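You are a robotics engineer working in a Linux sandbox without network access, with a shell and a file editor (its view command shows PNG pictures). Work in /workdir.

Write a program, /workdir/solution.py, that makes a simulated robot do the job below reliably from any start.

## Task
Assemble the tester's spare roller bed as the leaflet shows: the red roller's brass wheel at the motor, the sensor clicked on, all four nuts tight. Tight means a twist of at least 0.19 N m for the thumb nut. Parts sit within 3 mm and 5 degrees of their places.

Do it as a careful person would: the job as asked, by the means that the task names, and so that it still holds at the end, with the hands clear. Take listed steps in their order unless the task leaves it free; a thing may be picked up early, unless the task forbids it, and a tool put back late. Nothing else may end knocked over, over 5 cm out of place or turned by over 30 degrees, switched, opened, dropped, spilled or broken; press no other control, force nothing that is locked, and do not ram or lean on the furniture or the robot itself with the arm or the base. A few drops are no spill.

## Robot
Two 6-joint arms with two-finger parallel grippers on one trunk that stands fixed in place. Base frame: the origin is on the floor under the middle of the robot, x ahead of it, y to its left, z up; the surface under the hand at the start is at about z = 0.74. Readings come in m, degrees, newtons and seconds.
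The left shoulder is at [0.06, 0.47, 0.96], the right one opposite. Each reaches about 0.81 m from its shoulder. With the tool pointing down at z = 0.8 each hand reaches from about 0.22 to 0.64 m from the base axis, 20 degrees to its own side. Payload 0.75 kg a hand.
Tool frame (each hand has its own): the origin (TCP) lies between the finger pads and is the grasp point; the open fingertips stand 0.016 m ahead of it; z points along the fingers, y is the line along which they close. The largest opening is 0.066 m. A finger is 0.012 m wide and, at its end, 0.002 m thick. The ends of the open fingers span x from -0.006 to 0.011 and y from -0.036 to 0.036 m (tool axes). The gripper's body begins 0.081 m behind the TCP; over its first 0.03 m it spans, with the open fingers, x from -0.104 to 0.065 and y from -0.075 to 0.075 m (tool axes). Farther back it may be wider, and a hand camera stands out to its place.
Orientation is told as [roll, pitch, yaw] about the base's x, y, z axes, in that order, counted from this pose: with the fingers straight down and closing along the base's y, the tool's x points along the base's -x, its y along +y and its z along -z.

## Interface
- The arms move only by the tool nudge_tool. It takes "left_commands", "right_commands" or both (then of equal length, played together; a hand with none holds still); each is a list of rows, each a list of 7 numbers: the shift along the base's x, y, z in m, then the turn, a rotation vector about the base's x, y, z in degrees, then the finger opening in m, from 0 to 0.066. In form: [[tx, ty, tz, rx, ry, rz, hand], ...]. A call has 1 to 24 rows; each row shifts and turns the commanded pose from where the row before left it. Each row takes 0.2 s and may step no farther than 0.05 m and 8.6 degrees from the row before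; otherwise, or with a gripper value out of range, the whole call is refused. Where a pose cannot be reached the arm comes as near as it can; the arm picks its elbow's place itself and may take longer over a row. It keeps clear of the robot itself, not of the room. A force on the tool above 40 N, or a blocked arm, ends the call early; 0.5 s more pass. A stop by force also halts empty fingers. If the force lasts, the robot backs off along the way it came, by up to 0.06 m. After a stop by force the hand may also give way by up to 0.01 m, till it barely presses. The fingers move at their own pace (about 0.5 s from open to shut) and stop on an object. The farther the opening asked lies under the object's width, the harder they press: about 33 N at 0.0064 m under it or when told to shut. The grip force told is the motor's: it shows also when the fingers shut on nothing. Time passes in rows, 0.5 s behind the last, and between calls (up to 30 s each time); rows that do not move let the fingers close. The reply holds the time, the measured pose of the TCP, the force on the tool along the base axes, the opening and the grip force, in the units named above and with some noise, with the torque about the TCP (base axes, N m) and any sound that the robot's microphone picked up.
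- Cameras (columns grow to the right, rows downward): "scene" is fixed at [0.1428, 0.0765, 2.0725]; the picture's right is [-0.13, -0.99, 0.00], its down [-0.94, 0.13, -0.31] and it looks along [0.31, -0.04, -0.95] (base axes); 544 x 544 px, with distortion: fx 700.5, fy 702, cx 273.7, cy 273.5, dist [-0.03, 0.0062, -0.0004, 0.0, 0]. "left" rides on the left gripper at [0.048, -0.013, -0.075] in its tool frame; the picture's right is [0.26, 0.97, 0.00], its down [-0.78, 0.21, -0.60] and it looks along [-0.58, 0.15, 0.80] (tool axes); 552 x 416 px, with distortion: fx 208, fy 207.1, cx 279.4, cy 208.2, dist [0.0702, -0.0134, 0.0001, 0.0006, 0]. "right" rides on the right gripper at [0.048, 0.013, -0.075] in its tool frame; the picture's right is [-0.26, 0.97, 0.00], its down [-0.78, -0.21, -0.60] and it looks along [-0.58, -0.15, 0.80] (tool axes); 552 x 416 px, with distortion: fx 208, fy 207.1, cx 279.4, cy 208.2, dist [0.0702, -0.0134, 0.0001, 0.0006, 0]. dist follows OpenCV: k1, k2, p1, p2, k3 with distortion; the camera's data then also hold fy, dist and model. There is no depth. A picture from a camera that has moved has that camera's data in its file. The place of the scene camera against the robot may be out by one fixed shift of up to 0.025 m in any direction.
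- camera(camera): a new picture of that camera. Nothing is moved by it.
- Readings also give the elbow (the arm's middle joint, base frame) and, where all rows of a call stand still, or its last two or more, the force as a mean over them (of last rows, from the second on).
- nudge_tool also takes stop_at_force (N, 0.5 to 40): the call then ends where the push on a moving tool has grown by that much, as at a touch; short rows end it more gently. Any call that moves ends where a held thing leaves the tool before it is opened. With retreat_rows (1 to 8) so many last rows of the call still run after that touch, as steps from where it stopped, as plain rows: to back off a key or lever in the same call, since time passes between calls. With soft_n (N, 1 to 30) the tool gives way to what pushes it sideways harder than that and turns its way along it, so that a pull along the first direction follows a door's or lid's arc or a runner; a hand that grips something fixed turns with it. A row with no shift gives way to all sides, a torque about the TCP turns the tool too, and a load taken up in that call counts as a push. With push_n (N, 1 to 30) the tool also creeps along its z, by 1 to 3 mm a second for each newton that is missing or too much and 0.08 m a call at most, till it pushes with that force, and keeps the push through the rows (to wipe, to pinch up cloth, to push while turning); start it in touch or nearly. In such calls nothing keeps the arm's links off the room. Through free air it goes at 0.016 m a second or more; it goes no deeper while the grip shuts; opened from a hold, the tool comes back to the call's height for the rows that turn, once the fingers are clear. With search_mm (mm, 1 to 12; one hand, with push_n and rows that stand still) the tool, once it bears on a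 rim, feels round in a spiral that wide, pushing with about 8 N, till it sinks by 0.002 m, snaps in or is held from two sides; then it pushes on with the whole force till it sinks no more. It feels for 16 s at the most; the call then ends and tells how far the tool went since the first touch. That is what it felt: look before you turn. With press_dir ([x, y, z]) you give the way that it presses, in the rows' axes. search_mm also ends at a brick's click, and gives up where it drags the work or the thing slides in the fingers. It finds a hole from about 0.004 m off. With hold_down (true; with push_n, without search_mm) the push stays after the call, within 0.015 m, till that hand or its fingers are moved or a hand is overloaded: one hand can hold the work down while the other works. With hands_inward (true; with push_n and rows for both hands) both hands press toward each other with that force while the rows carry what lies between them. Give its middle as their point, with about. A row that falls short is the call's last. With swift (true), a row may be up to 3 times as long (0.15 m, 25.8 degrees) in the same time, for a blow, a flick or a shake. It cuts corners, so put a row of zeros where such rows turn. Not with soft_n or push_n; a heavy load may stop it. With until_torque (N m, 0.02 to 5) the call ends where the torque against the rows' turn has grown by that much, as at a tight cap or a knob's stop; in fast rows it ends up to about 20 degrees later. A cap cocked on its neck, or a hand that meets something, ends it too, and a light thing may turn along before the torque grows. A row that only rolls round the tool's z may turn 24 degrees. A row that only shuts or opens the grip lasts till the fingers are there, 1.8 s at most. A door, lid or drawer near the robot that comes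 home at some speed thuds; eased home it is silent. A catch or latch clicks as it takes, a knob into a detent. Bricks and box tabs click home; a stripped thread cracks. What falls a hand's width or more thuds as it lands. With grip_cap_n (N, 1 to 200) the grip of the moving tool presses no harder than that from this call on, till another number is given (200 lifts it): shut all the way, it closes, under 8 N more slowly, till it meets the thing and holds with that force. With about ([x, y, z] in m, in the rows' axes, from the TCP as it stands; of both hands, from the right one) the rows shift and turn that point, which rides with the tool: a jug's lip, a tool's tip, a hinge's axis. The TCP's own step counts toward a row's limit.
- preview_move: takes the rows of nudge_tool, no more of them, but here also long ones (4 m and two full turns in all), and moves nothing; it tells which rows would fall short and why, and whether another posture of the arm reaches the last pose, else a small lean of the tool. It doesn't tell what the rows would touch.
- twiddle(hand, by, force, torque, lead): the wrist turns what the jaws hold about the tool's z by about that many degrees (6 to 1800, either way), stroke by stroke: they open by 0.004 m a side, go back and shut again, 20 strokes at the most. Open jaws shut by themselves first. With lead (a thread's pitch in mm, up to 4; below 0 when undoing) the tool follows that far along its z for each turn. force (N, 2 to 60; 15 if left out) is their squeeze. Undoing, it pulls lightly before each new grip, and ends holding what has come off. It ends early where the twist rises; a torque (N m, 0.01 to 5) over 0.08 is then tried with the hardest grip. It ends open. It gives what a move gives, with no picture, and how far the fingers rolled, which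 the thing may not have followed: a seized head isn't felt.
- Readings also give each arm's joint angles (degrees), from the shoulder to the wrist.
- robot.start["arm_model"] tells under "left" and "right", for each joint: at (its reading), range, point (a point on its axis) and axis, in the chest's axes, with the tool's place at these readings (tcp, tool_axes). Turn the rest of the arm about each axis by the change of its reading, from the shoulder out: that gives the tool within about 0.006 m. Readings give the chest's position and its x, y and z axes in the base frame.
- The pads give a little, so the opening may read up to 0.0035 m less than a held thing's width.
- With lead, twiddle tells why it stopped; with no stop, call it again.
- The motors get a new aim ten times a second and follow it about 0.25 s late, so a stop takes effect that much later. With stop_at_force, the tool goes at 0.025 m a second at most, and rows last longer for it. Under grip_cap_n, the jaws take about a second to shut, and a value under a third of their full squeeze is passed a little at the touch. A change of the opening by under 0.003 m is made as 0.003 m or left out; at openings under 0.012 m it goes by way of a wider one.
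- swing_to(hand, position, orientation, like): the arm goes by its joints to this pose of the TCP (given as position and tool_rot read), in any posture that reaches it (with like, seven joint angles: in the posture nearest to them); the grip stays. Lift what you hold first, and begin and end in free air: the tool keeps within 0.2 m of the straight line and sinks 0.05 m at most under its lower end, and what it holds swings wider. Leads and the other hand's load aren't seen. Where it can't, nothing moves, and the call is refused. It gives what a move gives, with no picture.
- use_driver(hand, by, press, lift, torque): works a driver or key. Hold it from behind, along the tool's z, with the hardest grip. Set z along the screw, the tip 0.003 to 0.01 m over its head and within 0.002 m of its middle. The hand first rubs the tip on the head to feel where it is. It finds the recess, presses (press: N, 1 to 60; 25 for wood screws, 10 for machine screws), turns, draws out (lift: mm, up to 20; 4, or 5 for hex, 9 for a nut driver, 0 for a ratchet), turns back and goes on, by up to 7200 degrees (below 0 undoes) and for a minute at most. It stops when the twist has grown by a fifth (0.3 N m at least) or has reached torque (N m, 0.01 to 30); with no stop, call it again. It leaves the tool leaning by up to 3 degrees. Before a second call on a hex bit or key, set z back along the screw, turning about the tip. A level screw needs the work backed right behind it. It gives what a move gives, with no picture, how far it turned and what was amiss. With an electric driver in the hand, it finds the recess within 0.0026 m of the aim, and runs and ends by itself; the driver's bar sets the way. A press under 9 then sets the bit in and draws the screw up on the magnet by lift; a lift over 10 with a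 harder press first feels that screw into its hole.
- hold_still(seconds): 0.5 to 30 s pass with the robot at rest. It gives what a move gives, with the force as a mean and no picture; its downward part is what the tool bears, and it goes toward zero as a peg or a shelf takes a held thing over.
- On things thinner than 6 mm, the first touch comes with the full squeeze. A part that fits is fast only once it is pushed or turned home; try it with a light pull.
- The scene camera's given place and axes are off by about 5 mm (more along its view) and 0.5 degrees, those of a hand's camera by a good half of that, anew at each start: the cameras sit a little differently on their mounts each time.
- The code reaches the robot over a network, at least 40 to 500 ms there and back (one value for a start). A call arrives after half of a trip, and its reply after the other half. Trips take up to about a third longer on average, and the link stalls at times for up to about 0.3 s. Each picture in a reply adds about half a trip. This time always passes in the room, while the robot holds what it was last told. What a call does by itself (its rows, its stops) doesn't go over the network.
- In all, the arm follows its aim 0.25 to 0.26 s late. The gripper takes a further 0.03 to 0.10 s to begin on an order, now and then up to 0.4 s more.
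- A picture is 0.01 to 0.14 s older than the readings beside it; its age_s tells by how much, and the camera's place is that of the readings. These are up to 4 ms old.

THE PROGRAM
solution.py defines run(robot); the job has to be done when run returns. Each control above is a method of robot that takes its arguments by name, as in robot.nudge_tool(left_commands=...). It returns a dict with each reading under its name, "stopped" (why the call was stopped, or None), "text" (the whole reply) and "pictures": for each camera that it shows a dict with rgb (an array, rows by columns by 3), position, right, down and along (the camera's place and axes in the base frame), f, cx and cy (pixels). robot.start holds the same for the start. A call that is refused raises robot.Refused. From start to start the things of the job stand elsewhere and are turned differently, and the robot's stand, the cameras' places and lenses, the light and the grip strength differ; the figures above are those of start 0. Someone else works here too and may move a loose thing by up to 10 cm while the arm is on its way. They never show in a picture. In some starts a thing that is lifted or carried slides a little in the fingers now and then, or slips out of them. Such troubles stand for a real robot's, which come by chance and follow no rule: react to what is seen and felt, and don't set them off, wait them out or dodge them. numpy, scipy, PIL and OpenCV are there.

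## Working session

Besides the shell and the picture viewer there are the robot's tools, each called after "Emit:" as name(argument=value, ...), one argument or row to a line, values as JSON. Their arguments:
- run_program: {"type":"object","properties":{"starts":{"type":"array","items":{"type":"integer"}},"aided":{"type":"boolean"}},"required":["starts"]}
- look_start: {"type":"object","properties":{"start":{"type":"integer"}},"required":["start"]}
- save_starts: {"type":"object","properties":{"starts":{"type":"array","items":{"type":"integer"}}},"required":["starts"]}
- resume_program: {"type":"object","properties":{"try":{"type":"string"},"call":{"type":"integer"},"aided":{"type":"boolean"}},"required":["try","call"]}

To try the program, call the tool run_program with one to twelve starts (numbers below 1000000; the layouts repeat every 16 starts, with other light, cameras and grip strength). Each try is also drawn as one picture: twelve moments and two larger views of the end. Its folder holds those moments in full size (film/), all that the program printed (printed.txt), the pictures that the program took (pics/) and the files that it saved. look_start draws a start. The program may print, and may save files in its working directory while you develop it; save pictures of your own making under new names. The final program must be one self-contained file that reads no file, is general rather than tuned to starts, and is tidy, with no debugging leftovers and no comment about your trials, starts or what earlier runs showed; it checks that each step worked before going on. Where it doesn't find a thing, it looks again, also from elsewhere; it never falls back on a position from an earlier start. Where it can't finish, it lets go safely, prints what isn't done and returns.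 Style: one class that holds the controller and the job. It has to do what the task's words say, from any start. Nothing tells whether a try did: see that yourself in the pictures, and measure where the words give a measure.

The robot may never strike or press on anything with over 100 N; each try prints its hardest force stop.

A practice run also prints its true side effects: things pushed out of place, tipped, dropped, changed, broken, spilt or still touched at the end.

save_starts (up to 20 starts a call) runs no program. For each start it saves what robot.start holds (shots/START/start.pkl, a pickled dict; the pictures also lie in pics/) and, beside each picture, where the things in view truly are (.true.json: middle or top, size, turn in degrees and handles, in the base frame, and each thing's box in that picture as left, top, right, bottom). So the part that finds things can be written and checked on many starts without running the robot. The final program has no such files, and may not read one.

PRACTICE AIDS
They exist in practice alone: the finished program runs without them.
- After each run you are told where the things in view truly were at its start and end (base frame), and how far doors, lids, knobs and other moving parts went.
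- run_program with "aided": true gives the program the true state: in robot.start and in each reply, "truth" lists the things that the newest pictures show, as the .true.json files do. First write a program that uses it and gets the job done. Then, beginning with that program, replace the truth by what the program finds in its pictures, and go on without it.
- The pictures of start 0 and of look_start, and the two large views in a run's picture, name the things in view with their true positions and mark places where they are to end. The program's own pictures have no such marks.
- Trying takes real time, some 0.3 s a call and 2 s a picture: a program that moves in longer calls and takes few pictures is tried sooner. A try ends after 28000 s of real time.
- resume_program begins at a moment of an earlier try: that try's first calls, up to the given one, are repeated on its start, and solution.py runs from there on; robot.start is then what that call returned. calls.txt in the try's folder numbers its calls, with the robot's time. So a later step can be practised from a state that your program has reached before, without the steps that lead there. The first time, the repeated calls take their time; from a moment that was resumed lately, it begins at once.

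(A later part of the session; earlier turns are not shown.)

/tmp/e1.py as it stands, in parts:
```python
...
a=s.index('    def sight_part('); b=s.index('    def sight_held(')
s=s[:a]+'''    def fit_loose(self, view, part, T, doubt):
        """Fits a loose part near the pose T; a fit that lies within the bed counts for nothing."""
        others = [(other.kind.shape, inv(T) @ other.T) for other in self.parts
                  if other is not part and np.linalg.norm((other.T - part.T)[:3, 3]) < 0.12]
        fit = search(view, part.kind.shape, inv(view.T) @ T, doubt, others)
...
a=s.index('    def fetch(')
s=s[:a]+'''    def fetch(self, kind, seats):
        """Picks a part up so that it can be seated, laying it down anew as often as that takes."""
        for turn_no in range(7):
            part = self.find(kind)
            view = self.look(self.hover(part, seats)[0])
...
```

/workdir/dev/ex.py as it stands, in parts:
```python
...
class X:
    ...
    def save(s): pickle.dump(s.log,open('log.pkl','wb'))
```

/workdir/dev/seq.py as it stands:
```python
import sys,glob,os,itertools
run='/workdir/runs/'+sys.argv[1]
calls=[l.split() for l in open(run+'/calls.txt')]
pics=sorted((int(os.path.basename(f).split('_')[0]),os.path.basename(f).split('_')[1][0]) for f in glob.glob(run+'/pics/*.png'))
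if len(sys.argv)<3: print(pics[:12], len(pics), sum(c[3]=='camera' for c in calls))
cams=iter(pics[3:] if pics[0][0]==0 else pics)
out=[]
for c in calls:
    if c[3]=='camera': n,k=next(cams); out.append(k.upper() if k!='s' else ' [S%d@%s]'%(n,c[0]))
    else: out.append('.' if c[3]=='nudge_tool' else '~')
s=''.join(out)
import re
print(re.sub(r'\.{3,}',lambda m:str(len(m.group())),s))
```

```bash
cd /workdir; ls runs/055_start256; for s in 256 257 259 261 262 264 265 266 268 269 270 271; do echo "== $s"; python3 dev/seq.py 055_start$s x | fold -w 230; done
```

```text
calls.txt
film
film.png
pics
printed.txt
solution.py
== 256
~L~R.. [S8@7].L.L.L..R.R.R. [S29@22] [S30@23].L3R19 [S64@49].R.R.R4R.R.R8L.L.L3L.L.L..L4L.L.L.L5L.L.L3L4L.L.L.L3L.L.L..L4L.L.L.L3L.L.L3L4L..R.R.R3R.R.R4R4R..R.R.R10 [S243@206].R.R.R4R.R.R6R4R..R.R.R3R.R.R14L8L6L5L5L6L5L8L15R.R.R5R
.R.R14L10L6L5L7L6L6L6L5~~3L11R.R.R3R.R.R11R8R6R7R6R6R6R7R4~~3R14R.R.R3R.R.R9R7R6R7R6R6R6R7R4~~..R17R14R17R9~~..
== 257
~L~R.. [S8@7].L.L.L..R.R.R. [S30@22] [S31@23]..L3R20 [S68@51].R.R.R3R..R.R11L.L.L3L..L.L4L4L..L.L.L3L..L.L5L4L4L..L.L.L3L..L.L6L4L..L.L.L3L..L.L6L4L3R.R.R3R.R.R5R4R..R.R.R3R..R.R7R7R7R7R6R4R.R.R.R4R.R.R9L9L8L6L5L7L7L5~~..L11R.R.R3
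R.R.R11R7R6R7R6R7R7R8R5~~3R15R.R.R5R.R.R10L8L7L5L5L7L5L6~~3L13L14R.R.R5R.R.R12R7R6R6R5R6R8R10R5~~3R13~~..
== 259
~L~R.. [S8@7].L.L.L..R.R.R. [S29@22] [S30@23]..L3R17 [S63@48].R.R.R3R.R.R12L.L.L5L.L.L..L4L.L.L.L3L.L.L4L4L.L.L.L3L.L.L6L4L.L.L.L5L.L.L6L4L..R.R.R5R.R.R5R4R..R.R.R10 [S260@221].R.R.R5R..R.R5R4R.R.R.R5R.R.R7R14L7L6L6L5L8L6L6~~3L16R
.R.R4R.R.R15L8L6L7L6L6L6L5~~..L13L15R.R.R3R.R.R11R7R6R6R5R6R5R6R15R.R.R3R.R.R10R7R6R6R6R7R6R4~~..R14~~..
== 261
~L~R.. [S8@7].L.L.L3R.R.R. [S30@23] [S31@24].L4R18 [S65@50].R.R.R3R.R.R7R9L.L.L5L..L.L6L4L.L.L.L3L..L.L6L4L.L.L.L5L..L.L3L4L.L.L.L5L..L..L3L4L..R.R.R5R.R.R8R4R..R.R.R4R.~~~~.. [S280@240] [S281@241].R.R.R3R..R.R8R4R..R.R.R5~~~~.. [
S332@289] [S333@290].R.R.R4R.R3R16L8L7L8L6L8L7L7L4~~3L13R.R.R4R.~~~~.. [S473@423] [S474@424].R.R.R3R.~~~~.. [S492@442] [S493@443].R.R.R5R.R3R12R11R6R7R5R8R5R9R5~~..R17R.R.R3R.RR12L9L7L6L6L6L6L7L5~~..L15R.R.R5R.R.R13R9R9R7R6R9R7R8R
4~~3R15R8~~..
== 262
~L~R.. [S8@7].L.L.L..R.R.R. [S28@22] [S29@23].L6R24 [S72@57].R.R.R4R.R.R13L.L.L5L.L.L5L4L.L.L.L5L.L.L..L4L.L.L.L5L.L.L4L4L.L.L.L3L.L.L6L4L..R.R.R5R.R..R6R6R6R5R7R8R4R.R.R.R4R.R.R..R6R7R4R.R.R.R3R.~~~~.. [S351@310] [S352@311].R.R.R
3R.R.R13L9L5L6L6L7L5L6L3~~..L8R..R.R3R.R.R14L9L5L6L6L6L5L7L4~~..L12R.R.R3R.R.R9R8R7R6R6R7R5R8R4~~3R11R.R.R~~. [S668@614] [S669@615].R.R.R3~~.. [S683@629] [S684@630]..R~~..~L~R [S696@642].L.L.L3R.R.R. [S712@658] [S713@659].R.R.R4~~
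~~.. [S730@676] [S731@677].R.R.R5R.R.R13R9R6R8R6R7R6R10R5~~..R9~~..
== 264
~L~R.. [S8@7].L.L.L..R.R.R. [S27@22] [S28@23].L3R21 [S64@51].R.R.R4R.R.R8L.L.L3L..L.L4L4L..L.L.L5L.L.L..L4L.L.L.L5L.L.L6L4L.L.L.L3L.L.L..L4L..R.R.R4R..R.R8R4R..R.R.R3R..R.R4R6R4R.R.R.R3R.R.R10R8R7R6R7R9R6R8R4~~..R17R.R.R3R.R.R15L1
2L6L5L6L5L6L6L3~~..L9R.R.R3R.R.R13R9R9R7R6R9R6R11R5~~..R14R13R13R.R.R3R.R.R9R16L8L7L7L5L6L5L7L5~~..L8~~..
== 265
~L~R.. [S8@7].L.L.L..R.R.R. [S28@22] [S29@23].L7R22 [S71@56].R.R.R3R.R.R7L.L.L3L.L.L5L4L.L.L.L3L.L.L4L4L.L.L.L5L.L.L..L4L.L.L.L3L.L.L6L4L..R.R.R5R.R.R5R4R.R.R.R11 [S257@221].R.R.R3R.R.R4R4R.R.R.R3R.R.R12L10L5L5L8L5L7L8L13R.R.R4R.R
.R12L11L6L5L8L5L5L7L4~~3L14R.R.R3R.R.R9R8R5R5R6R5R5R7R3~~..R10R.R.R4R.R.R11R9R5R5R5R6R5R6R3~~..R11~~..
== 266
~L~R.. [S8@7].L.L.L..R.R.R. [S31@22] [S32@23]..L6R26 [S81@60].R.R.R3R..R.R7R13L.L.L3L..L.L6L4L.L.L.L5L..L.L..L4L.L.L.L3L.L.L3L4L.L.L.L3L.L.L..L4L..R.R.R5R..R.R7R4R..R.R.R12 [S287@243]..R.R.R3R..R.R7R4R.R.R.R5R.R.R9R8R8R7R8R6R10R10
R5~~3R14R13R8R.R.R3R.R.R14L9L5L5L6L6L6L5~~..L15R.R.R~~. [S573@515] [S574@516].R.R.R5R.R.R8R7R7R8R6R7R8R8R4~~..R8R.R.R3R..R.R12L13L10L8L6L6L7L7~~3L12~~..
== 268
~L~R.. [S8@7].L.L.L..R.R.R. [S28@22] [S29@23]..L4R20 [S67@52].R.R.R3R.R.R11L.L.L3L..L.L..L4L.L.L.L5L.L.L4L4L..L.L.L3L..L.L..L4L..L.L.L3L..L.L5L4L..R.R.R5R..R.R8R4R.R5~~.. [S257@220].R.R.R13 [S278@240].R.R.R3R.R.R7R4R.R.R.R3R.R.R10
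R11R8R6R6R6R6R7R4~~3R17R.R.R4R.R.R11L8L6L7L5L5L8L6L4~~3L14L12R.R.R3R.R.R10R7R6R9R6R7R7R7R8~~3R8R.R.R3R.R.R15L8L8L6L6L5L6L8L3~~3L14~~.
== 269
~L~R.. [S8@7].L.L.L..R.R.R. [S29@22] [S30@23].L3R17 [S62@47].R.R.R3R.R.R5R11L.L.L5L.L.L6L4L.L.L.L5L.L.L..L4L.L.L.L5L.L.L5L4L.L.L.L5L.L.L.L4L..R7 [S226@190].R8 [S238@201].R.R.R12 [S258@220].R.R.R12 [S278@239].R.R.R12 [S298@258].R.R
.R5R..R.R8R4R3R..R.R3R.R.R4R4R.R.R.R3R.R4R13L7L8L6L6L5L5L6~~3L17R.R.R4R.R.R15L10L5L6L6L6L6L6L4~~..L10R.R.R3R.R.R11R9R5R5R7R7R5R8R5~~..R13R.R.R4R.R.R10R7R6R6R8R6R7R7R4~~3R10~~..
== 270
~L~R.. [S8@7].L.L.L..R.R.R. [S30@22] [S31@23].L6R20 [S71@53].R.R.R3R.R..R10L.L.L5~~~.~.. [S123@96] [S124@97]..L.L.L4L.L.L3L4L..L.L.L3L..L.L6L4L.L.L.L3L.L.L6L4L..L.L.L3L..L.L5L4L..R.R.R4R..R.R3R7R4R5R4R..R.R.R5R.R.R5R4R.R.R.R3R.R.R
10R7R6R6R6R6R6R7R4~~..R13R15R.R.R3R.R..R12L9L5L5L6L5L6L6L4~~3L13L14L14R.R.R3R.R.R12R8R7R8R7R9R8R7R4~~..R16R.R.R4R.R.R13L11L10L6L6L7L6L4~~..L13L17L15L15L14~~.
== 271
~L~R3 [S10@8]..L.L.L..R.R.R.. [S33@25].. [S37@28]..L3R10~~8 [S72@56]3R.R.R3R..R.R8L.L.L5L..L.L6L4L..L.L.L5L.L.L.L4L.L.L.L5L.L.L4L4L.L.L.L5L.L.L..L4L..R.R.R3R.R.R6R4R..R11 [S261@225]..R.R.R12 [S282@245]..R.R.R15 [S306@268]..R.R.R4R
.R.R6R4R4R.R.R.R3R.R.R9R7R8R5R6R5R6R7R3~~..R13R15R.R.R5R.R.R9R7R7R5R6R5R6R9R4~~3R10R.R.R4R.R.R11L11L6L6L8L6L6L7~~..L14R.R.R3R.R.R12L8L6L6L5L6L6L7L4~~..L6~~..
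```

View /workdir/runs/055_start266/film.png

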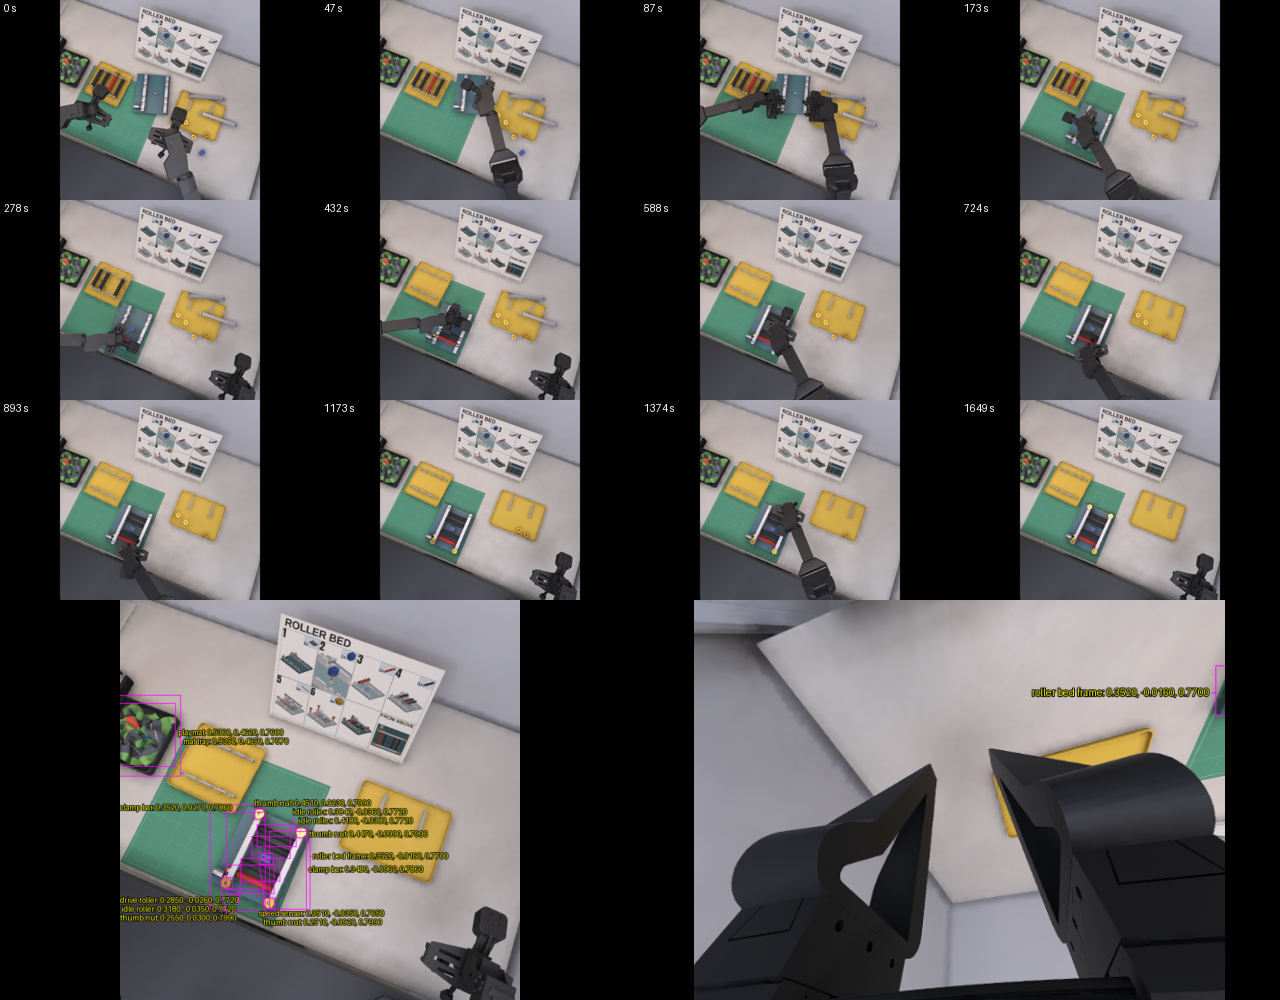

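```bash
cd /workdir; python3 - <<'E'
import glob,os,re
from PIL import Image,ImageDraw
sel=[('261',(280,332,473,492)),('262',(351,668,683,730)),('270',(123,)),('268',(257,)),('266',(573,))]
ims=[]
for s,ns in sel:
    run='/workdir/runs/055_start'+s
    fs=sorted(glob.glob(run+'/pics/*.png'),key=lambda f:int(os.path.basename(f).split('_')[0]))
    cams=[int(l.split()[0]) for l in open(run+'/calls.txt') if 'camera' in l]
    for n in ns:
        idx=[i for i,f in enumerate(fs) if int(os.path.basename(f).split('_')[0])==n][0]
        for f in (fs[idx-1],fs[idx]):
            im=Image.open(f).convert('RGB')
            im=im.crop((60,120,500,452)) if 'scene' in f else im
            im=im.resize((400,301)); ImageDraw.Draw(im).text((3,3),s+' '+os.path.basename(f)[:-4],fill=(255,0,0)); ims.append(im)
C=4; S=Image.new('RGB',(400*C,301*((len(ims)+C-1)//C)))
for i,im in enumerate(ims): S.paste(im,(i%C*400,i//C*301))
S.save('/workdir/pics/a.png')
E
```

```text
(no output)
```

View /workdir/pics/a.png

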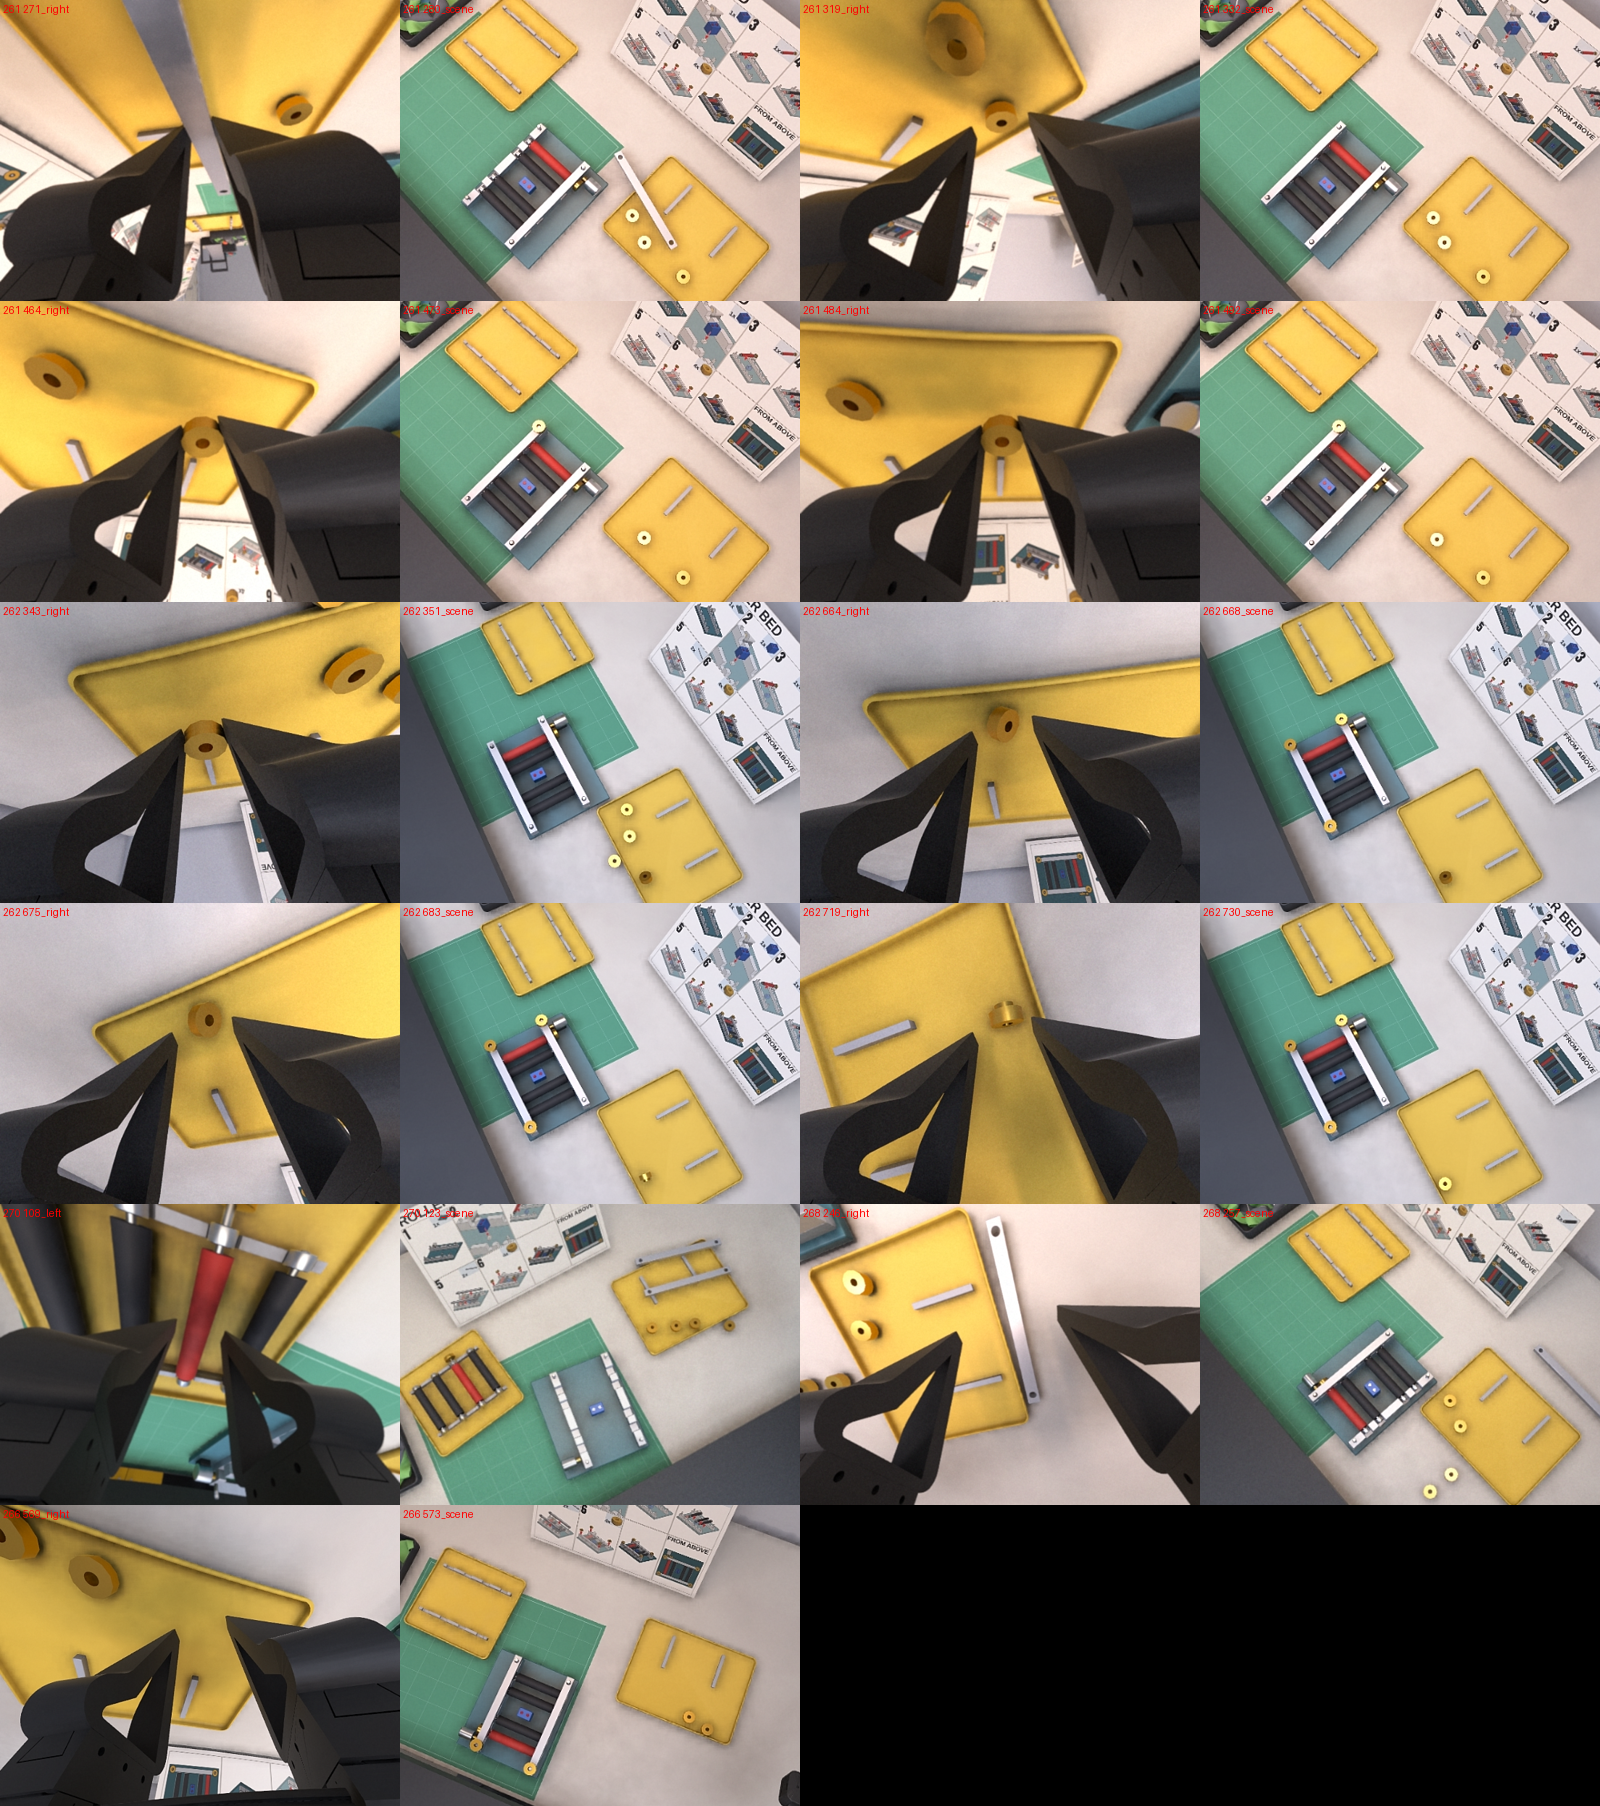

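```bash
cd /workdir; cmp solution.py runs/055_start256/solution.py && echo same; sed -n 1,125p solution.py; grep -n "#" solution.py | sed -n 1,60p; grep -n "print(\|^class " solution.py; python3 -m pyflakes solution.py 2>&1 | head
```

```text
same
"""Assembles the spare roller bed: sensor, four rollers, two clamp bars, four thumb nuts.

Parts are located by fitting their edges to the pictures. The bed's frame also serves as the
calibration target for both arms and the scene camera. Poses are 4 x 4 matrices in metres.
"""
from itertools import product
from types import SimpleNamespace as Record

import cv2
import numpy as np
from scipy.spatial import ConvexHull
from scipy.spatial.transform import Rotation

MM = 0.001
TABLE = 0.74
PLATE_TOP = TABLE + 13 * MM
REACH_AHEAD = 0.2, 0.71
DOWN = np.diag([-1.0, 1.0, -1.0])
UP = np.array([0.0, 0.0, 1.0])
FINGERTIPS = np.array([0.0, 0.0, 0.016])


# Poses

def pose(p=(0, 0, 0), R=None):
    T = np.eye(4)
    T[:3, 3] = p
    if R is not None:
        T[:3, :3] = R
    return T


def turn(vector):
    return cv2.Rodrigues(np.array(vector, float))[0]


def yawed(angle):
    return turn([0, 0, angle])


def heading(v):
    return np.arctan2(v[1], v[0])


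def wrap(angle, period=2 * np.pi):
    return (angle + period / 2) % period - period / 2


def unit(v):
    return v / (np.linalg.norm(v, axis=-1, keepdims=True) + 1e-15)


def lattice(*values):
    return np.array(list(product(*values)))


def squared_up(axes):
    """The rotation whose columns are nearest to these axes."""
    u, _, vt = np.linalg.svd(np.transpose(axes))
    return u @ vt


def inv(T):
    return pose(-T[:3, :3].T @ T[:3, 3], T[:3, :3].T)


def carry(T, points):
    return np.asarray(points, float) @ T[:3, :3].T + T[:3, 3]


def twist(x):
    return pose(x[:3], turn(x[3:]))


def untwist(T):
    return np.r_[T[:3, 3], Rotation.from_matrix(T[:3, :3]).as_rotvec()]


def gap(A, B):
    """The shift and the turn, in base axes, that lead from pose A to pose B."""
    return untwist(pose(B[:3, 3] - A[:3, 3], B[:3, :3] @ A[:3, :3].T))


def spread(mm, degrees, about=None):
    """Covariance of a pose that is uncertain along and about the axes of `about`."""
    sigma = np.r_[np.broadcast_to(mm, 3) * MM, np.radians(np.broadcast_to(degrees, 3))]
    A = np.eye(6)
    if about is not None:
        A[:3, :3] = A[3:, 3:] = about[:3, :3]
        A[:3, 3:] = np.cross(about[:3, 3], about[:3, :3].T).T
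    return A @ np.diag(sigma ** 2) @ A.T


def forward(arm, q):
    """The tool's pose and Jacobian at joint angles q."""
    R, t, axes, points = np.eye(3), np.zeros(3), [], []
    for axis, point, angle in zip(arm.axes, arm.points, q - arm.zero):
        axes.append(R @ axis)
        points.append(R @ point + t)
        R = R @ turn(axis * angle)
        t = points[-1] - R @ point
    T = pose(t, R) @ arm.home
    return T, np.vstack([np.cross(axes, T[:3, 3] - points).T, np.transpose(axes)])


def inverse(arm, goal, q):
    """The joint angles next to q that bring the tool to the goal."""
    for _ in range(30):
        T, J = forward(arm, q)
        error = gap(T, goal)
        if np.abs(error).max() < 1e-6:
            break
        step = np.linalg.solve(J.T @ J + 1e-6 * np.eye(6), J.T @ error)
        q = q + step * min(1, 0.4 / np.abs(step).max())
    return q


# Shapes, given in millimetres: edge samples to match, and convex solids that hide them

def new_shape(step):
    return Record(step=step, points=[], tangents=[], rods=[], solids=[])


def between(a, b, count):
    return a + np.outer((np.arange(count) + 0.5) / count, b - a)
23:# Poses
118:# Shapes, given in millimetres: edge samples to match, and convex solids that hide them
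292:# Fitting a shape's edges to a picture
500:# Spotting things anywhere on the table, in a view laid flat on a grid
617:# The kinds of part. A grip is the tool's pose in the part's frame: `grips` serve to fit the part,
618:# `rough_grips` only to lay it down elsewhere, in one of its `rests`, each of which has a cost.
619:# `stances` are the usual ways it lies, `tumbles` the rare ones, each with a weight for its evidence,
620:# and `alike` the turns that leave it the same. `tilt` and `spin` are the doubts (degrees) about its
621:# own axes and the vertical, `lengthwise` is how far (mm) a close view may correct it, and a level
622:# pose with a score of `good_fit` is believed at once.
623:# The fingers open by `gape` more than its width, and may come down `leeway` off its middle.
799:        self.whim = np.random.default_rng(0)  # keeps a part from being laid the same way over and over
820:    # Where the hands truly are
875:    # Moving
1000:    # Seeing
1071:    # Finding things
1164:    # Pulling the frame within reach
1225:            teeth[:, 0] = teeth[:, 0].clip(-0.05)  # clear of the motor
1302:    # Picking up and putting down
1408:        whim = np.random.default_rng(self.attempt)  # so that a new attempt goes about it differently
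1525:        elif in_tray:  # only a little, as the tray may go along
1577:    # Fitting the parts
1652:                if kind is SENSOR and not direct:  # only from here may its eyes or its socket show
1687:            if kind is SENSOR or arm.width > 5 * MM:  # else it left the fingers and may be in its seat
1699:    # Screwing the nuts down
1784:    # The job
786:class RollerBedJob:
1845:            print("The roller bed is assembled.")
1847:            print(f"Stopped: {setback}. Not done:", ", ".join(kind.name for kind, _ in LEAFLET[done:]))
1851:            print(f"The hands aren't parked: {setback}.")
python3.13: No module named pyflakes
```

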